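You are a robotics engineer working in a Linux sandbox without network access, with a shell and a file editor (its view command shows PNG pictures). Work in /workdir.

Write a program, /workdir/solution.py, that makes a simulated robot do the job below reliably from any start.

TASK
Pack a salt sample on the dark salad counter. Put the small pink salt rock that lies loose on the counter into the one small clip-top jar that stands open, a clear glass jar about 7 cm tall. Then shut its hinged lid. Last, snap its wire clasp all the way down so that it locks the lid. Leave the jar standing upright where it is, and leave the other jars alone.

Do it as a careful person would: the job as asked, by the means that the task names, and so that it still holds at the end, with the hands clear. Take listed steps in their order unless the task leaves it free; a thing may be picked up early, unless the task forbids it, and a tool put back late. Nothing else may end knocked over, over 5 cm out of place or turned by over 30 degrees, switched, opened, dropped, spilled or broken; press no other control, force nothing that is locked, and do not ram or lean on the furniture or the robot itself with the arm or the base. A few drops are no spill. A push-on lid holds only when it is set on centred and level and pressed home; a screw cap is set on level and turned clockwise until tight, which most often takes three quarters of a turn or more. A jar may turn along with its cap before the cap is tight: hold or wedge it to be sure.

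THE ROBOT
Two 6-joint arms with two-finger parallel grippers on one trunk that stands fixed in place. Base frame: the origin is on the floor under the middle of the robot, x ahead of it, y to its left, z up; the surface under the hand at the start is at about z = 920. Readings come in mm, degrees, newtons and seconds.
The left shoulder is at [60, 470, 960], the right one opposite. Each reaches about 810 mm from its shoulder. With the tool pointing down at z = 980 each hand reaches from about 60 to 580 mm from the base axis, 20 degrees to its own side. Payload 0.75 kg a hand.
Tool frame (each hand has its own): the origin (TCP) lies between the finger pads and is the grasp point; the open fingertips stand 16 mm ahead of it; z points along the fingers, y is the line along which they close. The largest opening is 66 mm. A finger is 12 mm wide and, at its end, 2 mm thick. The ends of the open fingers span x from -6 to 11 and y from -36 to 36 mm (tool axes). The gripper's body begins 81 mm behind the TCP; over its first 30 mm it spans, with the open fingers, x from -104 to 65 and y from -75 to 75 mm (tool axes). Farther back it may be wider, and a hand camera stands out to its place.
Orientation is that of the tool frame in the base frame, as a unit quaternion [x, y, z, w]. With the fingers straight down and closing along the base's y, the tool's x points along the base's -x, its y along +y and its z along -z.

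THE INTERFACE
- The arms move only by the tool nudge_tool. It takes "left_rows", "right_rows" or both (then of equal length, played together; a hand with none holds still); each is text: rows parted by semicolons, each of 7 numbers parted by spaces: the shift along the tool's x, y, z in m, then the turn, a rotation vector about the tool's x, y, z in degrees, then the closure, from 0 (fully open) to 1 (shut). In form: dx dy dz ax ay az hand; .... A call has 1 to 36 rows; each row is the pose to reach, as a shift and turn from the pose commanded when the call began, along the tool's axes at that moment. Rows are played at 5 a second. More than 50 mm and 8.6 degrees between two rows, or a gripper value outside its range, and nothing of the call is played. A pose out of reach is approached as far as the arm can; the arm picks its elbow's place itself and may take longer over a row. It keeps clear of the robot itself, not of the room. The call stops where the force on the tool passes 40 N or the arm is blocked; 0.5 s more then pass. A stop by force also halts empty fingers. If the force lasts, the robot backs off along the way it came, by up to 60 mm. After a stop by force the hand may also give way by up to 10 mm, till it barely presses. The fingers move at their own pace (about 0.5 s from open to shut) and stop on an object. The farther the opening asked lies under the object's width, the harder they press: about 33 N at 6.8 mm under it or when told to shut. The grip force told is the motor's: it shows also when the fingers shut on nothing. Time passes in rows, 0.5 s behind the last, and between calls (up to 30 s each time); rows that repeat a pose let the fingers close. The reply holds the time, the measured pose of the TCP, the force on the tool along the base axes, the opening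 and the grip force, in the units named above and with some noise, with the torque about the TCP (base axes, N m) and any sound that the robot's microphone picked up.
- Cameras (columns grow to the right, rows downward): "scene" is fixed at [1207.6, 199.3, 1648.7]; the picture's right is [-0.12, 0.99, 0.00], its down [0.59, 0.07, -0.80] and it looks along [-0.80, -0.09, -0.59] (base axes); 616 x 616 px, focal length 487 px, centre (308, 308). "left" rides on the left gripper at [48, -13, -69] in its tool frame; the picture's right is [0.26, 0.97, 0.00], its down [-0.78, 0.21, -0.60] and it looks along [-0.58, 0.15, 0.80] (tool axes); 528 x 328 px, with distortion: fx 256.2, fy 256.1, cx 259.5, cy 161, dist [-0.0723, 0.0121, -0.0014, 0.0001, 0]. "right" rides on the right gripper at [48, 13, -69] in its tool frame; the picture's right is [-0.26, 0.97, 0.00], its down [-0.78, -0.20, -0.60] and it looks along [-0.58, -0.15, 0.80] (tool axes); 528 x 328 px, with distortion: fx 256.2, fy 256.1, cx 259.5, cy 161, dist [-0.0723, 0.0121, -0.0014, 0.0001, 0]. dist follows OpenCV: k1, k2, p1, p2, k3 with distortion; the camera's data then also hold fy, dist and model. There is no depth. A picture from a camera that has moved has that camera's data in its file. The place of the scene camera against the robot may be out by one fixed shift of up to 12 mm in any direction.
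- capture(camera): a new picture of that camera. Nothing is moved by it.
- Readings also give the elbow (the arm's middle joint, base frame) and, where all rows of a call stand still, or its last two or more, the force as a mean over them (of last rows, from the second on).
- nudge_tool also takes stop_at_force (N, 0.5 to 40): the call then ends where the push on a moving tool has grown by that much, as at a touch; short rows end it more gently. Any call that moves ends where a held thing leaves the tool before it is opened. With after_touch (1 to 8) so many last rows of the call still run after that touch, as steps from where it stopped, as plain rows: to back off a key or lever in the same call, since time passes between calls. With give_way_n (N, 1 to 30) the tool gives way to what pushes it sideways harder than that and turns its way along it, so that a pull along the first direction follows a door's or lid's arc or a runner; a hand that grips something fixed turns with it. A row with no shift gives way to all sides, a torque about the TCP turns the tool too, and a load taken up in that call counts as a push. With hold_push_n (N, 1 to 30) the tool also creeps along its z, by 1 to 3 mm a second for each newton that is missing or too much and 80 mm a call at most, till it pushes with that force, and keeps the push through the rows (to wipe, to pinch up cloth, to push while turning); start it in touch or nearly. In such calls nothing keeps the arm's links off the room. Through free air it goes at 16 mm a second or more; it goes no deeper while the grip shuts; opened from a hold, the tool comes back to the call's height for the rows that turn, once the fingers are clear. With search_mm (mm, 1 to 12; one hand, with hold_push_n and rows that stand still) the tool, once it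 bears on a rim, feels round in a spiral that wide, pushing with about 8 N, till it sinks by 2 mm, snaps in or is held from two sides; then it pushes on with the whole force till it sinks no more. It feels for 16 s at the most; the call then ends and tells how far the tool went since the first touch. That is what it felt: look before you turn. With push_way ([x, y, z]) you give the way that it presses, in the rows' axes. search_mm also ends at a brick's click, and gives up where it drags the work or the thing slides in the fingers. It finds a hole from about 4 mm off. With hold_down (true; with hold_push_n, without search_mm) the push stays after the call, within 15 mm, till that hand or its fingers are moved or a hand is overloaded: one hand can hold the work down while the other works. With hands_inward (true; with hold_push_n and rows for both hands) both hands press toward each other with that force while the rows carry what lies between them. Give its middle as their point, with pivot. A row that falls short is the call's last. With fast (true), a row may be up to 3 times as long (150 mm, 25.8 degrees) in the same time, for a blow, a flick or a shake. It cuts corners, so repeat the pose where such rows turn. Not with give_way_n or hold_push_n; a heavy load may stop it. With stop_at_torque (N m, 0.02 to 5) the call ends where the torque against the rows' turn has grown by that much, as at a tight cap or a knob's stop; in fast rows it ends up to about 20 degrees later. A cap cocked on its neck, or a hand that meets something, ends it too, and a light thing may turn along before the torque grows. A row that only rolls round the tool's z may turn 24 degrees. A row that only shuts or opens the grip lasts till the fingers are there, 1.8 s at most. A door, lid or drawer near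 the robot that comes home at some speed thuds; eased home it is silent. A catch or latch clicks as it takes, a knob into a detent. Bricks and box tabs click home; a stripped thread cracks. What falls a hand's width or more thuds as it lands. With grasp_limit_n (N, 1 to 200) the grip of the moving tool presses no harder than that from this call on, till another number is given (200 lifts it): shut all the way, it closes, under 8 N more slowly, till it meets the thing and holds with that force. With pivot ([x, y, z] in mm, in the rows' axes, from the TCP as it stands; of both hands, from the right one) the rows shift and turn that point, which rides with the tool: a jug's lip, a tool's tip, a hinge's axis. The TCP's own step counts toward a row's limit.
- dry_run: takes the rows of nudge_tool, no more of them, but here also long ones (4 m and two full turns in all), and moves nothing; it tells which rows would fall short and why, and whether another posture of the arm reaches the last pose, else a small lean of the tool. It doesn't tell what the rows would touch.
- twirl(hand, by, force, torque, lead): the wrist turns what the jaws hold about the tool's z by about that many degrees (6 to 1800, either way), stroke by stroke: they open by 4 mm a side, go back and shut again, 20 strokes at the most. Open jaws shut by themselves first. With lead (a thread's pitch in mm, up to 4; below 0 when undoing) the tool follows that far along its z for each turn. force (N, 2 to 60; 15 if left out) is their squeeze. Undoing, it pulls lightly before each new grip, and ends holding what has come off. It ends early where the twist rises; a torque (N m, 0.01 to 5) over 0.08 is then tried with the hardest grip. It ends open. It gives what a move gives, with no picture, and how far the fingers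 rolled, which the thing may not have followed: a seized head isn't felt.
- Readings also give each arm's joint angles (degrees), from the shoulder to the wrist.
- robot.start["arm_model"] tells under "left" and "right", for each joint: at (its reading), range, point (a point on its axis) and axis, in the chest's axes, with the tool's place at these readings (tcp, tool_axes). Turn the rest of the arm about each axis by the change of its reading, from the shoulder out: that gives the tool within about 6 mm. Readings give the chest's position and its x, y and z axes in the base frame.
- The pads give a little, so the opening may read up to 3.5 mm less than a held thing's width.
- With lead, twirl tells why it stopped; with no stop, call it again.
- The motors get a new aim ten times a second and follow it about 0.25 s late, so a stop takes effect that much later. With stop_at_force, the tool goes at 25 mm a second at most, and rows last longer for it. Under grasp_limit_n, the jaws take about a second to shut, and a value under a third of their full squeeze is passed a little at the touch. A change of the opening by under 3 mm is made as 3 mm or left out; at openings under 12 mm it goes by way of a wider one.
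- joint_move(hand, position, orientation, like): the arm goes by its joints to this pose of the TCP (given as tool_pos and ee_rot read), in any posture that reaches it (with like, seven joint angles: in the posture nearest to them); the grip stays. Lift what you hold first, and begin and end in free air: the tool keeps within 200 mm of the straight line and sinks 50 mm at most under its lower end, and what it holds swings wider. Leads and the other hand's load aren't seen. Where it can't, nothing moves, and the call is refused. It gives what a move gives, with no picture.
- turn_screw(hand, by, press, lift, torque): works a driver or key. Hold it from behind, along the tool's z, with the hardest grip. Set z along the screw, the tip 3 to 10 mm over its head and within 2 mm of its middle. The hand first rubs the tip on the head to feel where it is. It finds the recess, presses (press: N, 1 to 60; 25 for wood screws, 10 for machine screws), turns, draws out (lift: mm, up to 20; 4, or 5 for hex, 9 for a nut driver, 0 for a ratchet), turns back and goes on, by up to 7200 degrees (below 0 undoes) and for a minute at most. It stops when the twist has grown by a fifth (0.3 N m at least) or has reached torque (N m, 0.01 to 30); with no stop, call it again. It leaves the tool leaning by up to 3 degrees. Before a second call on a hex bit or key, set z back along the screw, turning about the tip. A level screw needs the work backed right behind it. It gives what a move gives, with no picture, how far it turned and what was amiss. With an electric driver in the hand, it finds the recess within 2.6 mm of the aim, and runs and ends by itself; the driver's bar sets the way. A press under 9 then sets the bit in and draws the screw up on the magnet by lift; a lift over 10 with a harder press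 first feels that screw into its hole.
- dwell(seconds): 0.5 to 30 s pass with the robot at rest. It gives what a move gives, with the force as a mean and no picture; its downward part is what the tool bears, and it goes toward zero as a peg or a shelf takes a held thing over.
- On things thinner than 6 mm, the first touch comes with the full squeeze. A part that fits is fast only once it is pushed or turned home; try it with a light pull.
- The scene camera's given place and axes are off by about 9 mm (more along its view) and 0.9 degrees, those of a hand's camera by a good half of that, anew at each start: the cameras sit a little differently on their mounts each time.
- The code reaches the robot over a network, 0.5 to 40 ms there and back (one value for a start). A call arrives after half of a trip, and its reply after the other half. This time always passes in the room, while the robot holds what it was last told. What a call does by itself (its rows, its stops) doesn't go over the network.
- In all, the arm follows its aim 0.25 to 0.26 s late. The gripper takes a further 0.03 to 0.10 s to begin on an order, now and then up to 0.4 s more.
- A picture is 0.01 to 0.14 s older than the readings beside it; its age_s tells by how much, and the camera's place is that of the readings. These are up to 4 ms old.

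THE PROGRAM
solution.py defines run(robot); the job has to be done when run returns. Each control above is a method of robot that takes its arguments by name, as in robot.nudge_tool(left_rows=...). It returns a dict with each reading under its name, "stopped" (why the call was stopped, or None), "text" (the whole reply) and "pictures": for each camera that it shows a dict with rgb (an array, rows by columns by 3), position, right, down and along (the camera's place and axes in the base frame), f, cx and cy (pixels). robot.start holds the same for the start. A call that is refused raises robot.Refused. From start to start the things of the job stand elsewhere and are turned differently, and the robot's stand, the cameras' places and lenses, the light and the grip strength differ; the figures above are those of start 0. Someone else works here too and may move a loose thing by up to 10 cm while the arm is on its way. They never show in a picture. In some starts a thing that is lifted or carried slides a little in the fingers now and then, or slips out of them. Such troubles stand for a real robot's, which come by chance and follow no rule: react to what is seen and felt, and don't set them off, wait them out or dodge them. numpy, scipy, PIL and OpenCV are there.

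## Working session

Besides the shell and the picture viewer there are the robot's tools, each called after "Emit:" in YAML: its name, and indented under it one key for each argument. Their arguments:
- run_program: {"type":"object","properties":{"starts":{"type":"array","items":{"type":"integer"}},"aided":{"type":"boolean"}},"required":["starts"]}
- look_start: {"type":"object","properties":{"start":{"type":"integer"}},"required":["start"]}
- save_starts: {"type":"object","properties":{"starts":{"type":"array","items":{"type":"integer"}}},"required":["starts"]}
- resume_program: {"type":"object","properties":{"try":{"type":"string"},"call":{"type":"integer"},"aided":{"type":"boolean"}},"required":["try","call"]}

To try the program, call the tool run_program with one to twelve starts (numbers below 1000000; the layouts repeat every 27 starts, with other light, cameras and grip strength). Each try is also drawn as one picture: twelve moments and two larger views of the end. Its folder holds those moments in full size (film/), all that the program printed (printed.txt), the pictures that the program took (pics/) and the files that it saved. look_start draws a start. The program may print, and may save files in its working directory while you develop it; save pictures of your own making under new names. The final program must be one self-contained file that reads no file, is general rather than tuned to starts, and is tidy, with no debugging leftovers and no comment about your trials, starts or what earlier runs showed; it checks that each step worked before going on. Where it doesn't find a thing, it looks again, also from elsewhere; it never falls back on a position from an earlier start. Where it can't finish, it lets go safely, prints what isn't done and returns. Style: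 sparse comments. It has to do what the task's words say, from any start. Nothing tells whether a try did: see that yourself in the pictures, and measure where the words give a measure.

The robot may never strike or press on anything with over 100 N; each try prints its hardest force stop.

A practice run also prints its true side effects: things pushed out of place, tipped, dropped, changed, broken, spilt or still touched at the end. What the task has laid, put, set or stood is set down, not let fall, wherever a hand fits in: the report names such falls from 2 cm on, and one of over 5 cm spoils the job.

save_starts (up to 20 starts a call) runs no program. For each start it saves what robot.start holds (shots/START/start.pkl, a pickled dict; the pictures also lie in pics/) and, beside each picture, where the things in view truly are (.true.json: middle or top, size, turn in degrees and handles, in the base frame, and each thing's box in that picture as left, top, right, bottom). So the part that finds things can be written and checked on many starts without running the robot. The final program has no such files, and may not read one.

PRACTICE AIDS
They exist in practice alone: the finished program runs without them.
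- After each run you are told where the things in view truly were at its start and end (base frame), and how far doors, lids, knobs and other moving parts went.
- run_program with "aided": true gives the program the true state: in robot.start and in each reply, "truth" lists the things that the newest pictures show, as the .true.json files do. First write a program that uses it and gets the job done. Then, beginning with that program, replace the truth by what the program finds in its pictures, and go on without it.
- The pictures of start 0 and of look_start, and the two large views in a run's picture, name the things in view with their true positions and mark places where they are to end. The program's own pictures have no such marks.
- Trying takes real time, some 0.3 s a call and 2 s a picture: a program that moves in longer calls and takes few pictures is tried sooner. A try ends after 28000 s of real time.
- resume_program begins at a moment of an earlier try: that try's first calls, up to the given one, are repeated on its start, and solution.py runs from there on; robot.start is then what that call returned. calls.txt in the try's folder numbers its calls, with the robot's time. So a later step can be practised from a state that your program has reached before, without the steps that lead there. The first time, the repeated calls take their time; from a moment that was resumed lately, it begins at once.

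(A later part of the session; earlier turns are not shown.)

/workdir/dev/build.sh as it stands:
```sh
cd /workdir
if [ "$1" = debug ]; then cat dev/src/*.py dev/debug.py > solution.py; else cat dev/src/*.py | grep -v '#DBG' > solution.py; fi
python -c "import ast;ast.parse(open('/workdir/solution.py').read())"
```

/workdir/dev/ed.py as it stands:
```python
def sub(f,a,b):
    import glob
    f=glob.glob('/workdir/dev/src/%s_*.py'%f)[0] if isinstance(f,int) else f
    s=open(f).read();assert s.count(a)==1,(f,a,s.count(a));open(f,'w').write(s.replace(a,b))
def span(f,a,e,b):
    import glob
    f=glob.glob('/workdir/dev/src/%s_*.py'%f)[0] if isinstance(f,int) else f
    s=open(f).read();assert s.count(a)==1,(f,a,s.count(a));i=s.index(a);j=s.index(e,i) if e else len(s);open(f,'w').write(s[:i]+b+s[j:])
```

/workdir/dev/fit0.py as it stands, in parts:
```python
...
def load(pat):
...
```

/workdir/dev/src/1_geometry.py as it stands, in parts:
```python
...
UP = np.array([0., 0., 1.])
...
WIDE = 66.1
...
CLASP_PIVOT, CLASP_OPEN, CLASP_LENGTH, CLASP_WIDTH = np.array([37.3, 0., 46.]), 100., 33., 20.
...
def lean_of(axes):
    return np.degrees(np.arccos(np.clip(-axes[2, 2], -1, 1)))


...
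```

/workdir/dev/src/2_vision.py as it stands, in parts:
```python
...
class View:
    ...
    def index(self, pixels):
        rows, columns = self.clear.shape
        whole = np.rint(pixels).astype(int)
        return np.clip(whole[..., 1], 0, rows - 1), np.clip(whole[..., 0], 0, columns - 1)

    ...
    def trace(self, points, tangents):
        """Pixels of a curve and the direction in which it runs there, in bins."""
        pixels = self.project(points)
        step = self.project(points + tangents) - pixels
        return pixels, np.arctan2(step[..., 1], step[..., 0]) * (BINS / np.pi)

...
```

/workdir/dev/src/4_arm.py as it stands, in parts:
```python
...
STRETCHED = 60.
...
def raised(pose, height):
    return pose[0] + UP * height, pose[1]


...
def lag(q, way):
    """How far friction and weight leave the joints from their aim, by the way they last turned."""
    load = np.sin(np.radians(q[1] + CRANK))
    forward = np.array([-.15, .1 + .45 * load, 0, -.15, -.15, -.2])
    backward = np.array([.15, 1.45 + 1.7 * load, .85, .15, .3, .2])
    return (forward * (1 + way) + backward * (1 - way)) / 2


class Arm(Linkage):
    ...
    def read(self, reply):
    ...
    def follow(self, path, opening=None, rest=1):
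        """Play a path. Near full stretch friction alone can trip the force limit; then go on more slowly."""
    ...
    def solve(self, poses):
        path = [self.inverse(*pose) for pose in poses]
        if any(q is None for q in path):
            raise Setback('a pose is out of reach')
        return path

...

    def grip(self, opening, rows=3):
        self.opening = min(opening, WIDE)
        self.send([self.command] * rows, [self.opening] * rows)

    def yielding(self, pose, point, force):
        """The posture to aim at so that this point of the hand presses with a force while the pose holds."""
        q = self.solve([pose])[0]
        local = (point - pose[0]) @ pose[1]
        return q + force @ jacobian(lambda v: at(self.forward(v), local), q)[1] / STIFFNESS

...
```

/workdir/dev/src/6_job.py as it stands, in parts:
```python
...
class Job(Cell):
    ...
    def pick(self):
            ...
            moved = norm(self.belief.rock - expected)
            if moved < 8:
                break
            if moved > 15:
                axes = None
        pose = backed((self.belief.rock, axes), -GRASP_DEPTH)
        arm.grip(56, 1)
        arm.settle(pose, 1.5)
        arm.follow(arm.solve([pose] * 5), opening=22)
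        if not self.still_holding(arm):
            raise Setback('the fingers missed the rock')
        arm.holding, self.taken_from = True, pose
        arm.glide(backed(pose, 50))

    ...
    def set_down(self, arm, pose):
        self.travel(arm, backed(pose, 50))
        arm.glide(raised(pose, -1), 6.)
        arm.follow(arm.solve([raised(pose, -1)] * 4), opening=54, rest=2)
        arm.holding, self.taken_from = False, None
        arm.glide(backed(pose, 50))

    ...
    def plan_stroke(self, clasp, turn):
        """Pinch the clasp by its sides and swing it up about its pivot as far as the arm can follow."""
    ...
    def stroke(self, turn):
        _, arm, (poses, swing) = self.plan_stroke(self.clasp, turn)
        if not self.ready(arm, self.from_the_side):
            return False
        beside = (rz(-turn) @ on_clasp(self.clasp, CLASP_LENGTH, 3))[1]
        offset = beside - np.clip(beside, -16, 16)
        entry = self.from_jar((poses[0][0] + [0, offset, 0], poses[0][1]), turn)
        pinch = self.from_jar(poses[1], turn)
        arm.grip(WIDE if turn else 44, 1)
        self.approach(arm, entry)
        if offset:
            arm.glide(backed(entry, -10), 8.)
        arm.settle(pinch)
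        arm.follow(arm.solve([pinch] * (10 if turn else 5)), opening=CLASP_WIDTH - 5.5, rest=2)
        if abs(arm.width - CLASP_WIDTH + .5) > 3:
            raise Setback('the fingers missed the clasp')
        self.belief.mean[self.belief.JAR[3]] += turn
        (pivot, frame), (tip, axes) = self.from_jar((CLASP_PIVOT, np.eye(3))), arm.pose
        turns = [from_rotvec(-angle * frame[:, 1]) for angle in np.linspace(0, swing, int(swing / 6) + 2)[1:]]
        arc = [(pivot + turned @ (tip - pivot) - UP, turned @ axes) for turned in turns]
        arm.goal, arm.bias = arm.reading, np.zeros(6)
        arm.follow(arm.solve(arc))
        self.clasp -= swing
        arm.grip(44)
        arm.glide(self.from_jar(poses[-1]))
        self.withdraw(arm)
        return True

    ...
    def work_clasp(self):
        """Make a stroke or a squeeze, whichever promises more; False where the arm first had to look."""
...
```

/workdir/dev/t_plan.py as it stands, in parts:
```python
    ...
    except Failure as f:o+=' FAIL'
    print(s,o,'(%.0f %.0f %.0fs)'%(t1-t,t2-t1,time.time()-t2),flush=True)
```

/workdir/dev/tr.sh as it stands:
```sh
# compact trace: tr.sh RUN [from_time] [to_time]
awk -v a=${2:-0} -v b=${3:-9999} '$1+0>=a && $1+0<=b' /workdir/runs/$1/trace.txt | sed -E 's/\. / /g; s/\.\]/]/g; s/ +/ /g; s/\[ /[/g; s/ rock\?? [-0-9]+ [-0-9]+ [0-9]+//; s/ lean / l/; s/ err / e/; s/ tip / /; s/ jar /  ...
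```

```bash
cd /workdir && python - <<'E'
s=open('dev/t_plan.py').read()
a=s.index('    try:\n');b=s.index('    print(s,o')
s=s[:a]+'''    def stroke(tu):
        global o
        c,a,(p,e)=J.plan_stroke(J.clasp,tu);J.arm=a;B.mean[15]+=tu;J.clasp-=e;o+=' | %s%s %.0f s%.0f>%.0f'%(a.side[0],' T%d'%tu if tu else '',c,np.degrees(np.arccos(min(1,abs(p[0][1][1,1])))),J.clasp);return True
    def squeeze(a,p,press):
        global o
        o+=' | sq %s x%.0f t%.0f l%.0f'%(a.side[0],p[0][0],np.degrees(np.arcsin(-p[1][2])),lean_of(p[2]))
    J.stroke,J.squeeze=stroke,squeeze
    try:
        while J.work_clasp():pass
    except Setback as f:o+=' FAIL'
'''+s[b:]
open('dev/t_plan.py','w').write(s)
E
python dev/t_plan.py 2>&1 | cut -c1-220
```

```text
0 l grasp 0.2 l0 rel 0.2 l0 z57 | lid l 0.4 l10 | l 8 s0>72 | l 4 s0>49 | l 2 s0>26 | sq l x-0 t13 l15 (0 1 2s)
1 l grasp 0.4 l0 rel 7.9 l28 z65 | lid l 2.4 l35 | r 10 s0>60 | r 4 s0>26 | sq r x2 t16 l22 (3 1 4s)
2 l grasp 3.3 l42 rel RELAY | lid r 8.5 l35 | r 5 s0>60 | r 2 s0>26 | sq r x2 t16 l16 (1 1 3s)
3 r grasp 1.6 l8 rel 0.2 l0 z57 | lid r 0.7 l10 | r 5 s0>60 | r 2 s0>26 | sq r x2 t16 l16 (0 1 4s)
4 l grasp 0.2 l0 rel RELAY | lid l 7.2 l56 | r 7 s0>60 | r 2 s0>26 | sq r x2 t16 l16 (1 1 2s)
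5 l grasp 0.5 l0 rel RELAY | lid l 3.3 l42 | r 11 s0>60 | r 5 s0>26 | sq r x2 t16 l29 (2 1 3s)
6 l grasp 5.1 l48 rel RELAY | lid r 2.7 l10 | r 5 s0>60 | r 2 s0>26 | sq r x2 t16 l16 (1 1 4s)
7 l grasp 0.3 l0 rel 3.5 l22 z61 | lid r 2.9 l20 | l 10 s8>60 | l 5 s0>26 | sq l x2 t16 l22 (1 1 4s)
8 l grasp 0.2 l0 rel 5.6 l28 z63 | lid r 5.6 l42 | l 10 s0>60 | l 5 s0>26 | sq l x2 t16 l29 (3 1 3s)
9 l grasp 1.5 l16 rel 6.8 l34 z65 | lid r 7.4 l42 | r 7 s8>60 | r 3 s0>26 | sq r x2 t16 l18 (3 1 3s)
10 r grasp 3.8 l48 rel 1.2 l8 z59 | lid r 0.8 l20 | l 11 s8>60 | l 6 s0>26 | sq l x2 t16 l35 (1 1 2s)
11 r grasp 2.7 l30 rel 0.3 l0 z57 | lid r 0.3 l10 | r 9 s8>72 | r 5 s8>49 | r 4 s0>32 | sq r x9 t19 l30 (2 1 1s)
12 l grasp 4.9 l48 rel RELAY | lid r 2.8 l20 | r 8 s8>72 | r 6 s8>49 | r 5 s8>38 | r 3 s8>26 | sq r x2 t16 l22 (0 1 2s)
13 l grasp 2.1 l24 rel 5.4 l28 z63 | lid r 12.3 l62 | l 10 s0>72 | l 5 s0>49 | l 3 s0>26 | sq l x12 t22 l22 (1 1 3s)
14 l grasp 0.9 l8 rel RELAY | lid r 3.3 l20 | r 7 s8>60 | r 5 s8>38 | sq r x12 t22 l27 (1 1 2s)
15 l grasp 0.2 l0 rel 3.6 l16 z59 | lid l 1.3 l28 | r 7 s0>60 | r 2 s0>26 | sq r x2 t16 l16 (1 1 4s)
16 l grasp 0.2 l0 rel 1.0 l8 z59 | lid l 0.5 l10 | r 10 s0>60 | r 5 s0>26 | sq l x2 t16 l29 (1 1 2s)
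17 l grasp 0.8 l8 rel 0.2 l0 z57 | lid l 0.6 l10 | l 5 s0>60 | l 2 s0>26 | sq l x2 t16 l16 (0 1 4s)
18 l grasp 0.2 l0 rel 0.2 l0 z57 | lid l 0.4 l10 | l 6 s0>60 | l 2 s0>26 | sq l x2 t16 l16 (0 1 2s)
19 l grasp 1.9 l24 rel 6.7 l34 z65 | lid r 4.4 l28 | r 5 s0>60 | r 2 s0>26 | sq r x2 t16 l16 (2 1 4s)
20 l grasp 6.1 l56 rel 8.0 l34 z65 | lid r 3.4 l20 | r 11 s15>72 | l 8 s0>49 | l 4 s0>26 | sq r x2 t16 l29 (3 1 3s)
21 l grasp 1.3 l16 rel 3.7 l22 z61 | lid r 8.5 l56 | l 9 s0>60 | l 4 s0>26 | sq l x2 t16 l22 (1 1 3s)
22 l grasp 1.4 l16 rel RELAY | lid r 5.7 l35 | r 8 s8>60 | r 6 s8>43 | r 5 s0>26 | sq r x2 t16 l22 (1 1 3s)
23 l grasp 1.4 l16 rel 5.8 l28 z63 | lid r 2.8 l20 | l T20 15 s8>72 | l 12 s0>55 | l 10 s8>38 | sq l x12 t22 l32 (2 1 2s)
24 l grasp 2.9 l36 rel 1.1 l8 z59 | lid l 1.4 l20 | l 5 s0>60 | l 2 s0>26 | sq l x2 t16 l16 (0 1 3s)
25 l grasp 2.0 l24 rel RELAY | lid l 4.4 l49 | r 8 s0>60 | r 2 s0>26 | sq r x2 t16 l16 (1 1 4s)
26 l grasp 0.2 l0 rel 0.3 l0 z57 | lid l 0.4 l10 | l T7 10 s0>77 | l 6 s0>60 | l 4 s0>43 | l 2 s0>26 | sq l x2 t16 l43 (0 1 3s)
35 l grasp 0.2 l0 rel 2.2 l16 z59 | lid r 5.8 l42 | l 8 s0>60 | l 2 s0>26 | sq l x2 t16 l16 (2 1 3s)
38 l grasp 1.6 l16 rel 10.2 l28 z65 | lid r 3.0 l20 | r T-20 12 s15>72 | r 9 s15>55 | r 8 s15>38 | sq r x12 t22 l32 (3 1 2s)
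39 l grasp 5.3 l52 rel RELAY | lid r 3.7 l28 | r T-14 10 s15>60 | r 8 s15>43 | sq r x12 t25 l34 (1 1 1s)
41 l grasp 0.3 l0 rel 3.1 l16 z60 | lid l 0.9 l20 | r 8 s0>60 | r 2 s0>26 | sq r x2 t16 l16 (1 1 4s)
47 l grasp 7.0 l56 rel 7.4 l34 z65 | lid r 5.7 l35 | l 11 s0>72 | l 6 s0>49 | l 4 s0>26 | sq l x12 t25 l29 (4 1 3s)
```

Emit:
run_program:
  starts: [38,39,23,47,20,26,14]
  aided: true

```text
start 38: the program ran to its end; ended at 439 s after 229 calls; force stops 4, the hardest at 40 N; side effects: none; picture: runs/030_start38/film.png
truly, at the start (base frame, mm): small pink salt rock middle [539.0, 92.0, 925.0], turned 178.0 degrees; clip-top jar middle [460.0, -55.0, 946.0], turned 84.0 degrees; clip-top jar lid middle [400.0, -49.0, 1011.0], turned to 125.0 degrees (shut 0.0, open 125.0); clip-top jar clasp middle [517.0, -61.0, 948.0], turned to 100.0 degrees (shut 0.0, open 100.0); clump of cucumber slices middle [561.0, -458.0, 1011.0], turned -162.0 degrees; clump of cucumber slices middle [527.0, -495.0, 1011.0], turned -102.0 degrees; clump of cucumber slices middle [537.0, -474.0, 973.0], turned -129.0 degrees; big cork lid middle [576.0, -506.0, 1119.0], turned 84.0 degrees; clump of cucumber slices middle [556.0, -460.0, 935.0], turned -156.0 degrees
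truly, at the end (base frame, mm): small pink salt rock middle [464.0, -47.0, 930.0], turned 161.0 degrees; clip-top jar middle [461.0, -58.0, 946.0], turned 83.0 degrees; clip-top jar lid middle [461.0, -58.0, 989.0], turned to -0.0 degrees (shut 0.0, open 125.0); clip-top jar clasp middle [503.0, -63.0, 977.0], turned to 0.0 degrees (shut 0.0, open 100.0); big cork lid middle [576.0, -506.0, 1119.0], turned 84.0 degrees; clump of cucumber slices middle [527.0, -495.0, 1011.0], turned -102.0 degrees; clump of cucumber slices middle [561.0, -458.0, 1011.0], turned -162.0 degrees; clump of cucumber slices middle [542.0, -543.0, 1011.0], turned -42.0 degrees; clump of cucumber slices middle [537.0, -474.0, 973.0], turned -129.0 degrees; clump of cucumber slices middle [529.0, -523.0, 973.0], turned -69.0 degrees; clump of cucumber slices middle [526.0, -500.0, 935.0], turned -96.0 degrees; big pickle jar middle [576.0, -506.0, 1010.0], turned 84.0 degrees; clump of cucumber slices middle [584.0, -456.0, 973.0], turned 171.0 degrees; clump of cucumber slices middle [609.0, -469.0, 1011.0], turned 138.0 degrees; clump of cucumber slices middle [591.0, -553.0, 1011.0], turned 18.0 degrees; clump of cucumber slices middle [556.0, -460.0, 935.0], turned -156.0 degrees
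truly, parts that move: clip-top jar lid turns from 0 (shut) to 125 (open) degrees: 125 at the start, -0 to 125 on the way, -0 at the end; clip-top jar clasp turns from 0 (shut) to 100 (open) degrees: 100 at the start, 0 to 100 on the way, 0 at the end

start 39: the program ran to its end; ended at 271 s after 136 calls; force stops 1, the hardest at 40 N; side effects: none; picture: runs/030_start39/film.png
truly, at the start (base frame, mm): small pink salt rock middle [702.0, 102.0, 930.0], turned 108.0 degrees; clip-top jar middle [574.0, -167.0, 951.0], turned 47.0 degrees; clip-top jar lid middle [529.0, -126.0, 1016.0], turned to 125.0 degrees (shut 0.0, open 125.0); clip-top jar clasp middle [617.0, -206.0, 953.0], turned to 100.0 degrees (shut 0.0, open 100.0); iced tea dispenser middle [721.0, 664.0, 1110.0], turned 96.0 degrees
truly, at the end (base frame, mm): small pink salt rock middle [581.0, -157.0, 935.0], turned 77.0 degrees; clip-top jar middle [575.0, -172.0, 951.0], turned 27.0 degrees; clip-top jar lid middle [575.0, -172.0, 994.0], turned to -0.0 degrees (shut 0.0, open 125.0); clip-top jar clasp middle [594.0, -209.0, 982.0], turned to 0.0 degrees (shut 0.0, open 100.0)
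truly, parts that move: clip-top jar lid turns from 0 (shut) to 125 (open) degrees: 125 at the start, -0 to 125 on the way, -0 at the end; clip-top jar clasp turns from 0 (shut) to 100 (open) degrees: 100 at the start, -0 to 100 on the way, 0 at the end

start 23: the program ran to its end; ended at 254 s after 120 calls; force stops 0; side effects: none; picture: runs/030_start23/film.png
truly, at the start (base frame, mm): small pink salt rock middle [479.0, 76.0, 937.0], turned -125.0 degrees; clip-top jar middle [429.0, -59.0, 959.0], turned 133.0 degrees; clip-top jar lid middle [384.0, -101.0, 1024.0], turned to 125.0 degrees (shut 0.0, open 125.0); clip-top jar clasp middle [470.0, -20.0, 961.0], turned to 100.0 degrees (shut 0.0, open 100.0)
truly, at the end (base frame, mm): small pink salt rock middle [439.0, -62.0, 942.0], turned -84.0 degrees; clip-top jar middle [429.0, -54.0, 959.0], turned 157.0 degrees; clip-top jar lid middle [429.0, -54.0, 1002.0], turned to -0.0 degrees (shut 0.0, open 125.0); clip-top jar clasp middle [446.0, -15.0, 990.0], turned to 0.0 degrees (shut 0.0, open 100.0); clump of cucumber slices middle [588.0, -480.0, 1024.0], turned -92.0 degrees; big cork lid middle [638.0, -482.0, 1132.0], turned 94.0 degrees; clump of cucumber slices middle [614.0, -438.0, 1024.0], turned -152.0 degrees; clump of cucumber slices middle [594.0, -458.0, 986.0], turned -119.0 degrees; clump of cucumber slices middle [611.0, -524.0, 1024.0], turned -32.0 degrees; clump of cucumber slices middle [595.0, -508.0, 986.0], turned -59.0 degrees; clump of cucumber slices middle [588.0, -485.0, 948.0], turned -86.0 degrees; big pickle jar middle [638.0, -482.0, 1023.0], turned 94.0 degrees; clump of cucumber slices middle [610.0, -440.0, 948.0], turned -146.0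 degrees; clump of cucumber slices middle [637.0, -432.0, 986.0], turned -179.0 degrees; clump of cucumber slices middle [664.0, -439.0, 1024.0], turned 148.0 degrees
truly, parts that move: clip-top jar lid turns from 0 (shut) to 125 (open) degrees: 125 at the start, -0 to 125 on the way, -0 at the end; clip-top jar clasp turns from 0 (shut) to 100 (open) degrees: 100 at the start, -0 to 100 on the way, 0 at the end

start 47: the program ran to its end; ended at 248 s after 118 calls; force stops 0; side effects: none; picture: runs/030_start47/film.png
truly, at the start (base frame, mm): small pink salt rock middle [623.0, 6.0, 942.0], turned 138.0 degrees; clip-top jar middle [514.0, -17.0, 963.0], turned -147.0 degrees; clip-top jar lid middle [547.0, -68.0, 1028.0], turned to 125.0 degrees (shut 0.0, open 125.0); clip-top jar clasp middle [483.0, 31.0, 965.0], turned to 100.0 degrees (shut 0.0, open 100.0)
truly, at the end (base frame, mm): small pink salt rock middle [500.0, -5.0, 947.0], turned 153.0 degrees; clip-top jar middle [508.0, -17.0, 963.0], turned -148.0 degrees; clip-top jar lid middle [508.0, -17.0, 1006.0], turned to -0.0 degrees (shut 0.0, open 125.0); clip-top jar clasp middle [486.0, 19.0, 994.0], turned to 0.0 degrees (shut 0.0, open 100.0); big cork lid middle [620.0, -622.0, 1136.0], turned 89.0 degrees; clump of cucumber slices middle [600.0, -576.0, 1028.0], turned -157.0 degrees; clump of cucumber slices middle [578.0, -594.0, 990.0], turned -124.0 degrees; clump of cucumber slices middle [589.0, -662.0, 1028.0], turned -37.0 degrees; clump of cucumber slices middle [623.0, -572.0, 990.0], turned 176.0 degrees; clump of cucumber slices middle [595.0, -578.0, 952.0], turned -151.0 degrees; clump of cucumber slices middle [650.0, -582.0, 1028.0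], turned 143.0 degrees
truly, parts that move: clip-top jar lid turns from 0 (shut) to 125 (open) degrees: 125 at the start, -0 to 125 on the way, -0 at the end; clip-top jar clasp turns from 0 (shut) to 100 (open) degrees: 100 at the start, -0 to 100 on the way, 0 at the end

start 20: the program ran to its end; ended at 256 s after 124 calls; force stops 0; side effects: none; picture: runs/030_start20/film.png
truly, at the start (base frame, mm): small pink salt rock middle [572.0, -43.0, 941.0], turned 138.0 degrees; clip-top jar middle [463.0, -66.0, 963.0], turned -147.0 degrees; clip-top jar lid middle [496.0, -117.0, 1028.0], turned to 125.0 degrees (shut 0.0, open 125.0); clip-top jar clasp middle [432.0, -18.0, 965.0], turned to 100.0 degrees (shut 0.0, open 100.0); iced tea dispenser middle [710.0, 545.0, 1122.0], turned 89.0 degrees; iced tea dispenser lid middle [682.0, 545.0, 1273.0], turned to -0.0 degrees (shut 0.0, open 125.0); wooden block middle [682.0, 545.0, 952.0], turned 89.0 degrees
truly, at the end (base frame, mm): small pink salt rock middle [450.0, -57.0, 946.0], turned 144.0 degrees; clip-top jar middle [460.0, -69.0, 963.0], turned -150.0 degrees; clip-top jar lid middle [460.0, -69.0, 1005.0], turned to -0.0 degrees (shut 0.0, open 125.0); clip-top jar clasp middle [439.0, -33.0, 994.0], turned to 0.0 degrees (shut 0.0, open 100.0); big cork lid middle [569.0, -671.0, 1136.0], turned 89.0 degrees; clump of cucumber slices middle [572.0, -621.0, 990.0], turned 176.0 degrees; iced tea dispenser lid middle [682.0, 545.0, 1273.0], turned to -0.0 degrees (shut 0.0, open 125.0); clump of cucumber slices middle [599.0, -631.0, 1028.0], turned 143.0 degrees; clump of cucumber slices middle [524.0, -693.0, 990.0], turned -64.0 degrees; clump of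 cucumber slices middle [519.0, -670.0, 952.0], turned -91.0 degrees; big pickle jar middle [569.0, -671.0, 1027.0], turned 89.0 degrees
truly, parts that move: clip-top jar lid turns from 0 (shut) to 125 (open) degrees: 125 at the start, -0 to 125 on the way, -0 at the end; clip-top jar clasp turns from 0 (shut) to 100 (open) degrees: 100 at the start, -0 to 100 on the way, 0 at the end; iced tea dispenser lid turns from 0 (shut) to 125 (open) degrees: -0 at the start, -0 to -0 on the way, -0 at the end

start 26: the program ran to its end; ended at 199 s after 112 calls; force stops 0; side effects: none; picture: runs/030_start26/film.png
truly, at the start (base frame, mm): small pink salt rock middle [463.0, 405.0, 931.0], turned -142.0 degrees; clip-top jar middle [414.0, 159.0, 952.0], turned 51.0 degrees; clip-top jar lid middle [367.0, 198.0, 1017.0], turned to 125.0 degrees (shut 0.0, open 125.0); clip-top jar clasp middle [459.0, 123.0, 954.0], turned to 100.0 degrees (shut 0.0, open 100.0); clump of cucumber slices middle [446.0, -343.0, 1017.0], turned -32.0 degrees; big cork lid middle [472.0, -301.0, 1125.0], turned 94.0 degrees; clump of cucumber slices middle [422.0, -299.0, 1017.0], turned -92.0 degrees; clump of cucumber slices middle [429.0, -326.0, 979.0], turned -59.0 degrees; clump of cucumber slices middle [495.0, -345.0, 1017.0], turned 28.0 degrees; clump of cucumber slices middle [473.0, -351.0, 979.0], turned 1.0 degrees; clump of cucumber slices middle [450.0, -346.0, 941.0], turned -26.0 degrees; big pickle jar middle [472.0, -301.0, 1016.0], turned 94.0 degrees; clump of cucumber slices middle [429.0, -276.0, 979.0], turned -119.0 degrees; clump of cucumber slices middle [449.0, -257.0, 1017.0], turned -152.0 degrees; clump of cucumber slices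 middle [422.0, -304.0, 941.0], turned -86.0 degrees; clump of cucumber slices middle [522.0, -303.0, 1017.0], turned 88.0 degrees
truly, at the end (base frame, mm): small pink salt rock middle [407.0, 165.0, 936.0], turned 175.0 degrees; clip-top jar middle [411.0, 161.0, 952.0], turned 55.0 degrees; clip-top jar lid middle [411.0, 161.0, 995.0], turned to -0.0 degrees (shut 0.0, open 125.0); clip-top jar clasp middle [445.0, 138.0, 983.0], turned to 0.0 degrees (shut 0.0, open 100.0); big cork lid middle [472.0, -301.0, 1125.0], turned 94.0 degrees; clump of cucumber slices middle [446.0, -343.0, 1017.0], turned -32.0 degrees; clump of cucumber slices middle [422.0, -299.0, 1017.0], turned -92.0 degrees; clump of cucumber slices middle [429.0, -326.0, 979.0], turned -59.0 degrees; clump of cucumber slices middle [495.0, -345.0, 1017.0], turned 28.0 degrees; clump of cucumber slices middle [449.0, -257.0, 1017.0], turned -152.0 degrees; clump of cucumber slices middle [473.0, -351.0, 979.0], turned 1.0 degrees; clump of cucumber slices middle [429.0, -276.0, 979.0], turned -119.0 degrees; big pickle jar middle [472.0, -301.0, 1016.0], turned 94.0 degrees; clump of cucumber slices middle [422.0, -304.0, 941.0], turned -86.0 degrees; clump of cucumber slices middle [450.0, -346.0, 941.0], turned -26.0 degrees; clump of cucumber slices middle [522.0, -303.0, 1017.0], turned 88.0 degrees
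truly, parts that move: clip-top jar lid turns from 0 (shut) to 125 (open) degrees: 125 at the start, -0 to 125 on the way, -0 at the end; clip-top jar clasp turns from 0 (shut) to 100 (open) degrees: 100 at the start, -0 to 100 on the way, 0 at the end

start 14: the program ran to its end; ended at 238 s after 119 calls; force stops 0; side effects: none; picture: runs/030_start14/film.png
truly, at the start (base frame, mm): small pink salt rock middle [532.0, 181.0, 937.0], turned -98.0 degrees; clip-top jar middle [450.0, -72.0, 959.0], turned 45.0 degrees; clip-top jar lid middle [407.0, -28.0, 1024.0], turned to 125.0 degrees (shut 0.0, open 125.0); clip-top jar clasp middle [490.0, -113.0, 961.0], turned to 100.0 degrees (shut 0.0, open 100.0); clump of cucumber slices middle [480.0, -355.0, 1024.0], turned -156.0 degrees; big cork lid middle [500.0, -401.0, 1132.0], turned 90.0 degrees; clump of cucumber slices middle [450.0, -396.0, 1024.0], turned -96.0 degrees; clump of cucumber slices middle [458.0, -374.0, 986.0], turned -123.0 degrees; clump of cucumber slices middle [503.0, -351.0, 986.0], turned 177.0 degrees; clump of cucumber slices middle [529.0, -361.0, 1024.0], turned 144.0 degrees; clump of cucumber slices middle [475.0, -358.0, 948.0], turned -150.0 degrees; big pickle jar middle [500.0, -401.0, 1023.0], turned 90.0 degrees; clump of cucumber slices middle [450.0, -401.0, 948.0], turned -90.0 degrees; clump of cucumber slices middle [525.0, -358.0, 948.0], turned 150.0 degrees; clump of cucumber slices middle [549.0, -407.0, 1024.0], turned 84.0 degrees; clump of cucumber slices middle [520.0, -447.0, 1024.0], turned 24.0 degrees
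truly, at the end (base frame, mm): small pink salt rock middle [443.0, -81.0, 942.0], turned -41.0 degrees; clip-top jar middle [449.0, -72.0, 959.0], turned 46.0 degrees; clip-top jar lid middle [449.0, -72.0, 1002.0], turned to -0.0 degrees (shut 0.0, open 125.0); clip-top jar clasp middle [479.0, -101.0, 990.0], turned to 0.0 degrees (shut 0.0, open 100.0); big cork lid middle [500.0, -401.0, 1132.0], turned 90.0 degrees; clump of cucumber slices middle [450.0, -396.0, 1024.0], turned -96.0 degrees; clump of cucumber slices middle [470.0, -441.0, 1024.0], turned -36.0 degrees; clump of cucumber slices middle [480.0, -355.0, 1024.0], turned -156.0 degrees; clump of cucumber slices middle [455.0, -423.0, 986.0], turned -63.0 degrees; clump of cucumber slices middle [458.0, -374.0, 986.0], turned -123.0 degrees; clump of cucumber slices middle [520.0, -447.0, 1024.0], turned 24.0 degrees; big pickle jar middle [500.0, -401.0, 1023.0], turned 90.0 degrees; clump of cucumber slices middle [497.0, -451.0, 986.0], turned -3.0 degrees; clump of cucumber slices middle [450.0, -401.0, 948.0], turned -90.0 degrees; clump of cucumber slices middle [529.0, -361.0, 1024.0], turned 144.0 degrees; clump of cucumber slices middle [503.0, -351.0, 986.0], turned 177.0 degrees
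truly, parts that move: clip-top jar lid turns from 0 (shut) to 125 (open) degrees: 125 at the start, -0 to 125 on the way, -0 at the end; clip-top jar clasp turns from 0 (shut) to 100 (open) degrees: 100 at the start, -0 to 100 on the way, 0 at the end
```

```bash
cd /workdir; mkdir -p dev/bak && cat dev/src/*.py > dev/bak/v030.py; sh dev/tr.sh 030_start38 135 500 | grep -E "SEE|work_clasp/stroke|STOP|squeeze/approach|heard" | sed -E 's/SEE True ([0-9.]+) \[[^]]*\] [0-9.]+ \[[^]]*\]/SEE \1/' | cut -c1-140
```

```text
148.9 r work_clasp/stroke 12 e[0 0 1] [57 -18 29] l16 F [7 6 0] w 19.8 g 32.6 | 458 -56 946 y-25 t0 lid 0 cl 100.0 
150.6 r work_clasp/stroke 5 e[1 0 1] [65 3 39] l23 F [24 21 4] w 19.8 g 32.2 | 460 -55 946 y-25 t0 lid 0 cl 77.5 
159.8 SEE 0.54 yaw -24.7 lid 0 cl 75.9 | jar 460 -55 946 y-25 t0 lid 0 cl 77.3
172.6 r work_clasp/stroke 7 e[0 1 -2] [61 3 37] l15 F [-6 -6 1] w 19.8 g 32.6 | 460 -56 946 y-25 t0 lid 0 cl 78.2 
174.0 r work_clasp/stroke 4 e[-1 2 2] [62 4 45] l25 F [21 21 5] w 19.8 g 32.1 | 459 -54 947 y-25 t2 lid 0 cl 65.1 
183.0 SEE 0.55 yaw -20.5 lid 0 cl 65.6 | jar 461 -53 946 y-22 t0 lid 0 cl 65.2
195.6 r work_clasp/stroke 7 e[1 1 -6] [62 4 37] l15 F [23 16 13] w 19.7 g 30.1 | 461 -55 946 y-20 t0 lid 0 cl 72.3 
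196.9 r work_clasp/stroke 4 e[-2 3 3] [61 6 46] l25 F [21 22 5] w 19.5 g 29.2 | 460 -54 948 y-17 t5 lid 0 cl 66.8 
206.8 SEE 0.55 yaw -13.3 lid 0 cl 67.6 | jar 461 -52 946 y-14 t0 lid 0 cl 66.9
221.6 r work_clasp/stroke 12 e[1 -1 -4] [63 -6 38] l17 F [13 11 10] w 19.8 g 30.2 | 461 -57 947 y-17 t1 lid 0 cl 83.9 
222.7 r work_clasp/stroke 3 e[-2 3 4] [61 4 46] l26 F [20 21 7] w 19.8 g 30.1 | 459 -55 948 y-16 t4 lid 0 cl 79.5 
232.5 SEE 0.56 yaw -14.1 lid 0 cl 76.5 | jar 461 -56 946 y-14 t0 lid 0 cl 79.7
245.9 r work_clasp/stroke 7 e[0 2 -2] [62 4 37] l16 F [18 14 13] w 19.8 g 33.2 | 461 -57 947 y-13 t1 lid 0 cl 82.2 
247.2 r work_clasp/stroke 4 e[-2 2 3] [61 5 46] l26 F [22 21 6] w 19.7 g 32.1 | 460 -56 948 y-12 t4 lid 0 cl 73.9 
256.8 SEE 0.55 yaw -11.0 lid 0 cl 72.4 | jar 462 -55 946 y-11 t0 lid 0 cl 73.9
272.2 r work_clasp/stroke 12 e[-1 0 -1] [59 -12 39] l14 F [-12 -10 -1] w 19.7 g 27.9 | 461 -60 947 y-21 t2 lid 0 cl 90.9 
273.6 r work_clasp/stroke 4 e[0 1 -1] [61 3 44] l21 F [25 22 6] w 19.7 g 29.3 | 461 -59 946 y-21 t1 lid 0 cl 75.2 
282.6 SEE 0.53 yaw -20.4 lid 0 cl 73.3 | jar 462 -59 946 y-21 t0 lid 0 cl 75.2
296.4 r work_clasp/stroke 7 e[-1 0 -3] [60 3 37] l14 F [19 15 12] w 19.8 g 32.9 | 461 -61 946 y-20 t0 lid 0 cl 78.8 
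297.8 r work_clasp/stroke 4 e[1 0 0] [62 3 43] l22 F [25 22 6] w 19.7 g 32.9 | 463 -60 947 y-20 t1 lid 0 cl 63.2 
307.4 SEE 0.56 yaw -18.0 lid 0 cl 64.1 | jar 463 -60 946 y-20 t0 lid 0 cl 63.2
322.1 r work_clasp/stroke 7 e[2 1 -7] [62 4 37] l15 F [9 6 5] w 18.6 g 20.3 | 463 -60 946 y-20 t0 lid 0 cl 63.3 
323.5 r work_clasp/stroke 4 e[-2 1 2] [61 5 45] l25 F [22 21 5] w 18.4 g 18.6 | 461 -60 948 y-18 t4 lid 0 cl 58.1 
333.3 SEE 0.56 yaw -17.2 lid 0 cl 57.3 | jar 462 -59 946 y-18 t0 lid 0 cl 58.1
346.8 r work_clasp/stroke 7 e[-1 -1 -6] [59 1 40] l13 F [-29 -22 -4] w 19.7 g 33.0 | 462 -60 947 y-21 t1 lid 0 cl 62.2 
348.1 r work_clasp/stroke 4 e[-2 3 4] [57 3 50] l23 F [20 21 7] w 19.5 g 32.9 | 460 -59 949 y-19 t6 lid 0 cl 53.1 
357.9 SEE 0.56 yaw -11.2 lid 0 cl 51.8 | jar 461 -57 946 y-12 t0 lid 0 cl 53.1
372.7 r work_clasp/stroke 12 e[0 -1 -1] [58 -6 47] l13 F [-25 -20 -2] w 19.7 g 30.5 | 461 -61 946 y-17 t0 lid 0 cl 57.5 
374.0 r work_clasp/stroke 4 e[-1 3 6] [55 4 58] l23 F [21 21 8] w 19.8 g 31.2 | 461 -58 949 y-17 t6 lid 0 cl 47.9 
383.7 SEE 0.57 yaw -9.0 lid 0 cl 48.2 | jar 462 -57 946 y-10 t0 lid 0 cl 47.9
397.0 r work_clasp/stroke 7 e[2 -1 -6] [61 2 44] l16 F [6 4 5] w 19.7 g 28.8 | 463 -58 946 y-12 t0 lid 0 cl 49.9 
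398.1 r work_clasp/stroke 3 e[-2 3 4] [59 5 52] l24 F [23 22 7] w 19.7 g 29.1 | 461 -56 948 y-10 t5 lid 0 cl 47.2 
407.7 SEE 0.59 yaw -4.7 lid 0 cl 47.3 | jar 462 -57 946 y-6 t0 lid 0 cl 47.3
414.9 r squeeze/approach 6 e[2 -2 -3] [47 -13 77] l54 F [-19 -8 -2] w 65.8 g 0.1 | 462 -57 946 y-6 t0 lid 0 cl 47.3 
424.6 r work_clasp/squeeze 4 e[6 1 26] [33 -2 81] l53 F [26 13 13] w 34.7 g 5.8 | 461 -58 946 y-7 t0 lid 0 cl 0.5 heard: click 
433.4 SEE 0.58 yaw -6.1 lid 0 cl 0.2 | jar 461 -58 946 y-7 t0 lid 0 cl 0.0
```

```bash
cd /workdir && cat > dev/t_lag.py <<'E'
import glob,pickle,sys
for f in sorted(glob.glob('/workdir/dev/src/*.py')):exec(open(f).read())
np.set_printoptions(precision=2,suppress=True,linewidth=200)
D=[]
for f in sum([glob.glob(f'/workdir/runs/{r}*/log.pkl') for r in sys.argv[1:]],[]):
    v,rows,T=pickle.load(open(f,'rb'));del v
    prev={}
    for side,rd,cmd,way,F,tq,who,j,w in rows:
        if cmd is not None and side in prev: D.append((f.split('/')[3],who,rd,rd-cmd,way,rd-prev[side]))
        prev[side]=rd
pickle.dump(D,open('/tmp/lag.pkl','wb'))
import collections
G=collections.defaultdict(list)
for run,who,rd,l,way,mv in D:
    if abs(way[1])>.95 and abs(way[2])>.95: G[who,int(np.sign(way[1])),int(np.sign(way[2])),rd[2]<55].append(l-lag(rd,way))
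for k in sorted(G):
    a=np.array(G[k])
    if len(a)>=8:print(k,len(a),a.mean(0)[[1,2,4]],a.std(0)[[1,2,4]])
E
python dev/t_lag.py 029 030
```

```text
('approach/travel', -1, 1, np.False_) 8 [ 0.15 -0.07  0.15] [0.15 0.2  0.21]
('approach/travel', 1, -1, np.True_) 33 [-0.07 -0.19  0.02] [0.4  0.67 0.44]
('approach/travel', 1, 1, np.False_) 11 [-0.07  0.12 -0.16] [0.12 0.27 0.18]
('lock_clasp/raise_clasp', 1, -1, np.False_) 13 [-0.04 -0.19 -0.11] [0.16 0.32 0.28]
('lock_clasp/raise_clasp', 1, -1, np.True_) 10 [-0.24  0.05 -0.04] [0.25 0.43 0.3 ]
('lock_clasp/squeeze', 1, -1, np.True_) 8 [-1.42 -0.86 -0.22] [0.54 0.35 0.31]
('lock_clasp/squeeze', 1, 1, np.True_) 8 [-1.43 -0.7  -0.71] [0.53 0.3  0.29]
('look/grip', -1, -1, np.False_) 10 [-0.05 -0.29  0.11] [0.2  0.33 0.21]
('look/grip', -1, -1, np.True_) 40 [-0.03 -0.38  0.24] [0.45 0.67 0.41]
('look/grip', -1, 1, np.True_) 19 [-0.02  0.4  -0.04] [0.25 0.49 0.43]
('look/travel', -1, -1, np.True_) 16 [-0.03 -0.09  0.02] [0.22 0.42 0.22]
('look/travel', -1, 1, np.False_) 57 [ 0.06  0.08 -0.08] [0.14 0.26 0.22]
('look/travel', -1, 1, np.True_) 21 [-0.01  0.09 -0.01] [0.21 0.3  0.23]
('look/travel', 1, -1, np.False_) 29 [-0.17 -0.06 -0.25] [0.16 0.4  0.21]
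('look/travel', 1, -1, np.True_) 49 [-0.1  -0.05 -0.13] [0.25 0.45 0.28]
('look/travel', 1, 1, np.False_) 10 [-0.16  0.24 -0.29] [0.23 0.38 0.27]
('look/travel', 1, 1, np.True_) 15 [-0.21  0.44 -0.01] [0.22 0.32 0.28]
('park/travel', -1, 1, np.False_) 27 [-0.03 -0.01 -0.08] [0.22 0.3  0.2 ]
('park/travel', 1, 1, np.False_) 16 [-0.23  0.03  0.05] [0.15 0.27 0.25]
('pick/grip', 1, -1, np.True_) 11 [ 0.15 -0.5   0.19] [0.25 0.54 0.35]
('pick/travel', 1, -1, np.True_) 11 [ 0.11 -0.49  0.22] [0.25 0.6  0.43]
('put_in/travel', 1, -1, np.True_) 11 [-0.11 -0.06 -0.16] [0.28 0.42 0.29]
('raise_clasp/approach', 1, 1, np.False_) 12 [-0.17  0.29 -0.31] [0.12 0.1  0.09]
('raise_clasp/glide', -1, -1, np.True_) 11 [ 0.18 -0.32  0.25] [0.19 0.51 0.36]
('raise_clasp/glide', 1, -1, np.False_) 10 [-0.12 -0.03 -0.05] [0.12 0.17 0.18]
('raise_clasp/grip', 1, -1, np.True_) 11 [-0.16 -0.   -0.06] [0.19 0.33 0.18]
('raise_clasp/withdraw', -1, -1, np.True_) 14 [ 0.19 -0.58  0.34] [0.32 0.42 0.32]
('release/grip', 1, -1, np.True_) 14 [ 0.15 -0.12 -0.21] [0.29 0.46 0.39]
('settle/glide', -1, 1, np.True_) 12 [-0.05  0.12 -0.25] [0.29 0.52 0.36]
('settle/glide', 1, -1, np.False_) 28 [-0.08 -0.08 -0.1 ] [0.11 0.23 0.24]
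('settle/glide', 1, -1, np.True_) 34 [ 0.09 -0.29  0.13] [0.31 0.64 0.41]
('settle/glide', 1, 1, np.False_) 42 [-0.17  0.11 -0.15] [0.21 0.36 0.27]
('settle/glide', 1, 1, np.True_) 63 [-0.05  0.09 -0.11] [0.29 0.57 0.38]
('shut_lid', -1, 1, np.False_) 8 [ 0.12  0.2  -0.14] [0.22 0.39 0.25]
('shut_lid', -1, 1, np.True_) 9 [ 0.1   0.52 -0.24] [0.22 0.24 0.25]
('still_holding/grip', 1, -1, np.True_) 17 [ 0.02 -0.23 -0.01] [0.29 0.44 0.33]
('stroke/approach', 1, -1, np.True_) 20 [-0.03 -0.37 -0.05] [0.3  0.4  0.34]
('stroke/glide', -1, -1, np.True_) 12 [ 0.13 -0.19  0.17] [0.32 0.53 0.3 ]
('stroke/grip', -1, 1, np.False_) 18 [-0.1   0.19 -0.15] [0.13 0.22 0.21]
('stroke/grip', -1, 1, np.True_) 13 [-0.11  0.03 -0.17] [0.17 0.33 0.22]
('stroke/grip', 1, -1, np.True_) 16 [-0.05 -0.09 -0.06] [0.35 0.64 0.29]
('stroke/withdraw', -1, -1, np.True_) 15 [-0.01 -0.28  0.25] [0.5  0.66 0.38]
('work_clasp/squeeze', -1, 1, np.True_) 8 [-1.11 -0.39 -0.27] [0.45 0.44 0.17]
('work_clasp/squeeze', 1, 1, np.True_) 14 [-1.23 -0.65 -0.23] [0.56 0.46 0.28]
('work_clasp/stroke', -1, 1, np.False_) 12 [-0.09  0.    0.01] [0.13 0.3  0.23]
('work_clasp/stroke', -1, 1, np.True_) 12 [-0.02 -0.21 -0.03] [0.24 0.35 0.25]
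('work_clasp/stroke', 1, -1, np.True_) 8 [-0.39  0.52 -0.4 ] [0.31 0.52 0.28]
('work_clasp/stroke', 1, 1, np.True_) 13 [ 0.13  0.41 -0.42] [0.26 0.32 0.28]
```

```bash
cd /workdir && sh dev/tr.sh 030_start38 184 225 | grep -v "look/\|SEE\|PLAN" | cut -c1-130; python - <<'E'
import pickle,numpy as np
np.set_printoptions(precision=2,suppress=True,linewidth=200)
D=[d for d in pickle.load(open('/tmp/lag.pkl','rb')) if d[0]=='030_start38']
i=[k for k,d in enumerate(D) if d[1]=='stroke/approach'][2]
for d in D[i-1:i+7]:print(d[1],d[2][[1,2,4]],'lag',d[3][[1,2,4]],'way',d[4][[1,2,4]],'moved',d[5][[1,2,4]])
E
```

```text
185.7 r stroke/grip 1 e[1 -1 4] [20 -73 146] l15 F [23 15 10] w 43.8 g 0.1 | 461 -53 946 y-22 t0 lid 0 cl 65.2 
189.4 r approach/travel 16 e[0 1 2] [58 -2 102] l19 F [-26 -23 -12] w 43.8 g 0.1 | 461 -53 946 y-22 t0 lid 0 cl 65.2 
191.2 r stroke/approach 6 e[0 2 7] [60 1 66] l16 F [5 4 9] w 43.8 g 0.1 | 461 -53 946 y-22 t0 lid 0 cl 65.2 
192.3 r settle/glide 3 e[0 1 3] [61 2 53] l15 F [5 4 8] w 43.8 g 0.1 | 461 -53 946 y-22 t0 lid 0 cl 65.2 
193.5 r settle/glide 3 e[0 0 0] [61 3 43] l15 F [5 4 6] w 43.8 g 0.1 | 461 -53 946 y-22 t0 lid 0 cl 65.2 
195.6 r work_clasp/stroke 7 e[1 1 -6] [62 4 37] l15 F [23 16 13] w 19.7 g 30.1 | 461 -55 946 y-20 t0 lid 0 cl 72.3 
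196.9 r work_clasp/stroke 4 e[-2 3 3] [61 6 46] l25 F [21 22 5] w 19.5 g 29.2 | 460 -54 948 y-17 t5 lid 0 cl 66.8 
198.3 r stroke/grip 3 e[-1 2 2] [62 5 46] l26 F [18 19 3] w 43.5 g 0.1 | 461 -52 946 y-14 t0 lid 0 cl 66.9 
199.6 r stroke/glide 4 e[0 0 -4] [55 -2 61] l25 F [-1 -3 -9] w 43.5 g 0.0 | 461 -52 946 y-14 t0 lid 0 cl 66.9 
201.0 r stroke/withdraw 4 e[0 0 -4] [54 -4 103] l28 F [0 1 -8] w 43.5 g 0.0 | 461 -52 946 y-14 t0 lid 0 cl 66.9 
209.4 r stroke/grip 1 e[1 0 1] [15 -67 146] l15 F [7 8 -2] w 65.9 g 0.0 | 461 -52 946 y-14 t0 lid 0 cl 66.9 
214.2 r approach/travel 21 e[2 -1 1] [60 -11 101] l22 F [-23 -21 -11] w 65.9 g 0.1 | 461 -52 946 y-14 t0 lid 0 cl 66.9 
215.9 r stroke/approach 6 e[3 0 3] [62 -8 61] l18 F [-6 -6 1] w 65.9 g 0.2 | 461 -52 946 y-14 t0 lid 0 cl 66.9 
217.1 r settle/glide 3 e[2 -1 2] [63 -7 51] l18 F [5 4 6] w 65.9 g 0.0 | 461 -52 946 y-14 t0 lid 0 cl 66.9 
218.2 r settle/glide 3 e[1 -1 1] [63 -6 43] l18 F [6 4 7] w 65.9 g 0.1 | 461 -52 946 y-14 t0 lid 0 cl 66.9 
221.6 r work_clasp/stroke 12 e[1 -1 -4] [63 -6 38] l17 F [13 11 10] w 19.8 g 30.2 | 461 -57 947 y-17 t1 lid 0 cl 83.9 
222.7 r work_clasp/stroke 3 e[-2 3 4] [61 4 46] l26 F [20 21 7] w 19.8 g 30.1 | 459 -55 948 y-16 t4 lid 0 cl 79.5 
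224.1 r stroke/grip 3 e[-1 2 4] [63 4 47] l26 F [19 18 4] w 43.8 g 0.0 | 461 -56 946 y-14 t0 lid 0 cl 79.7 
approach/travel [41.97 33.56 86.5 ] lag [ 0.78 -0.03  0.71] way [ 1. -1. -1.] moved [ 13.29 -13.85  -8.25]
stroke/approach [45.  34.4 85.6] lag [-0.18  0.81 -0.19] way [ 1. -1. -1.] moved [ 3.03  0.84 -0.9 ]
settle/glide [46.13 34.75 85.11] lag [ 0.59 -0.71  0.69] way [ 1.  1. -1.] moved [ 1.13  0.35 -0.49]
settle/glide [46.36 36.13 83.65] lag [ 0.57 -0.51  0.52] way [ 1.  1. -1.] moved [ 0.23  1.38 -1.46]
work_clasp/stroke [46.5  36.98 82.66] lag [ 0.71  0.35 -0.47] way [ 1.  1. -1.] moved [ 0.14  0.85 -0.99]
work_clasp/stroke [37.58 53.9  67.34] lag [ 2.65 -0.36  0.41] way [-1.  1. -1.] moved [ -8.92  16.92 -15.32]
stroke/grip [37.53 54.19 67.08] lag [ 2.6  -0.07  0.14] way [-1.  1. -1.] moved [-0.05  0.29 -0.27]
stroke/glide [35.98 53.8  70.11] lag [3.13 0.5  0.23] way [-1.   -0.68  1.  ] moved [-1.56 -0.39  3.04]
```

```bash
cd /workdir && PYTHONPATH=dev python - <<'E'
from ed import *
span(4,'''    def grip(self, opening, rows=3):''','''    def yielding(''','''    def grip(self, opening, rest=2, rows=1):
        """Move the fingers while the joints are held well within their friction."""
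        self.way = np.clip(self.way, -.4, .4)
        self.follow([self.goal + self.offsets] * rows, min(opening, WIDE), rest)

''')
import re
for n in (5,6):
    import glob
    p=glob.glob(f'dev/src/{n}_*.py')[0];s=open(p).read()
    s=re.sub(r'(arm\.grip\([^\n]*?, )(\d)\)\n',lambda m:m.group(1)+'rest=%d)\n'%(int(m.group(2))-1),s)
    open(p,'w').write(s)
sub(6,"arm.follow(arm.solve([pose] * 5), opening=22)","arm.grip(22, rest=1, rows=5)")
sub(6,"arm.follow(arm.solve([raised(pose, -1)] * 4), opening=54, rest=2)","arm.grip(54, rows=4)")
sub(6,"arm.follow(arm.solve([pinch] * (10 if turn else 5)), opening=CLASP_WIDTH - 5.5, rest=2)","arm.grip(CLASP_WIDTH - 5.5, rows=10 if turn else 5)")
sub(6,"        arc = [(pivot + turned @ (tip - pivot) - UP, turned @ axes) for turned in turns]\n","        sink = 1 if arm.reading[2] > STRETCHED else 2.5\n        arc = [(pivot + turned @ (tip - pivot) - sink * UP, turned @ axes) for turned in turns]\n")
E
grep -n "\.grip(" dev/src/*.py | cut -c1-110; sh dev/build.sh debug
for r in runs/02[6-9]_* runs/030_*; do python - $r <<'E'
import sys,re
L=open(sys.argv[1]+'/trace.txt').read().split('\n');P=[];J=[]
for l in L:
    if 'still_holding' in l:break
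    m=re.search(r'rock\?? (-?\d+) (-?\d+) (\d+)',l)
    if m:P.append(tuple(map(int,m.groups())))
    m=re.search(r'\| jar\?? (-?\d+) (-?\d+) (\d+)',l)
    if m:J.append(tuple(map(int,m.groups())))
d=lambda P:max(abs(a-b) for a,b in zip(P[0],P[-1])) if P else 0
if d(P)>12 or d(J)>3:print(sys.argv[1],P[0],P[-1],J[0],J[-1])
E
done
```

```text
dev/src/5_cell.py:128:                arm.grip(arm.width + 10)
dev/src/5_cell.py:133:                arm.grip(WIDE)
dev/src/5_cell.py:140:        arm.grip(0, rest=1)
dev/src/5_cell.py:147:            arm.grip(WIDE, rest=1)
dev/src/6_job.py:104:        arm.grip(56, rest=0)
dev/src/6_job.py:106:        arm.grip(22, rest=1, rows=5)
dev/src/6_job.py:119:            arm.grip(held + 6.5 + back / 2, rest=3)
dev/src/6_job.py:120:            arm.grip(held - 8, rest=3)
dev/src/6_job.py:129:        arm.grip(54, rows=4)
dev/src/6_job.py:256:        arm.grip(0, rest=0)
dev/src/6_job.py:336:        arm.grip(WIDE if turn else 44, rest=0)
dev/src/6_job.py:341:        arm.grip(CLASP_WIDTH - 5.5, rows=10 if turn else 5)
dev/src/6_job.py:352:        arm.grip(44)
dev/src/6_job.py:383:        arm.grip(wide, rest=0)
```

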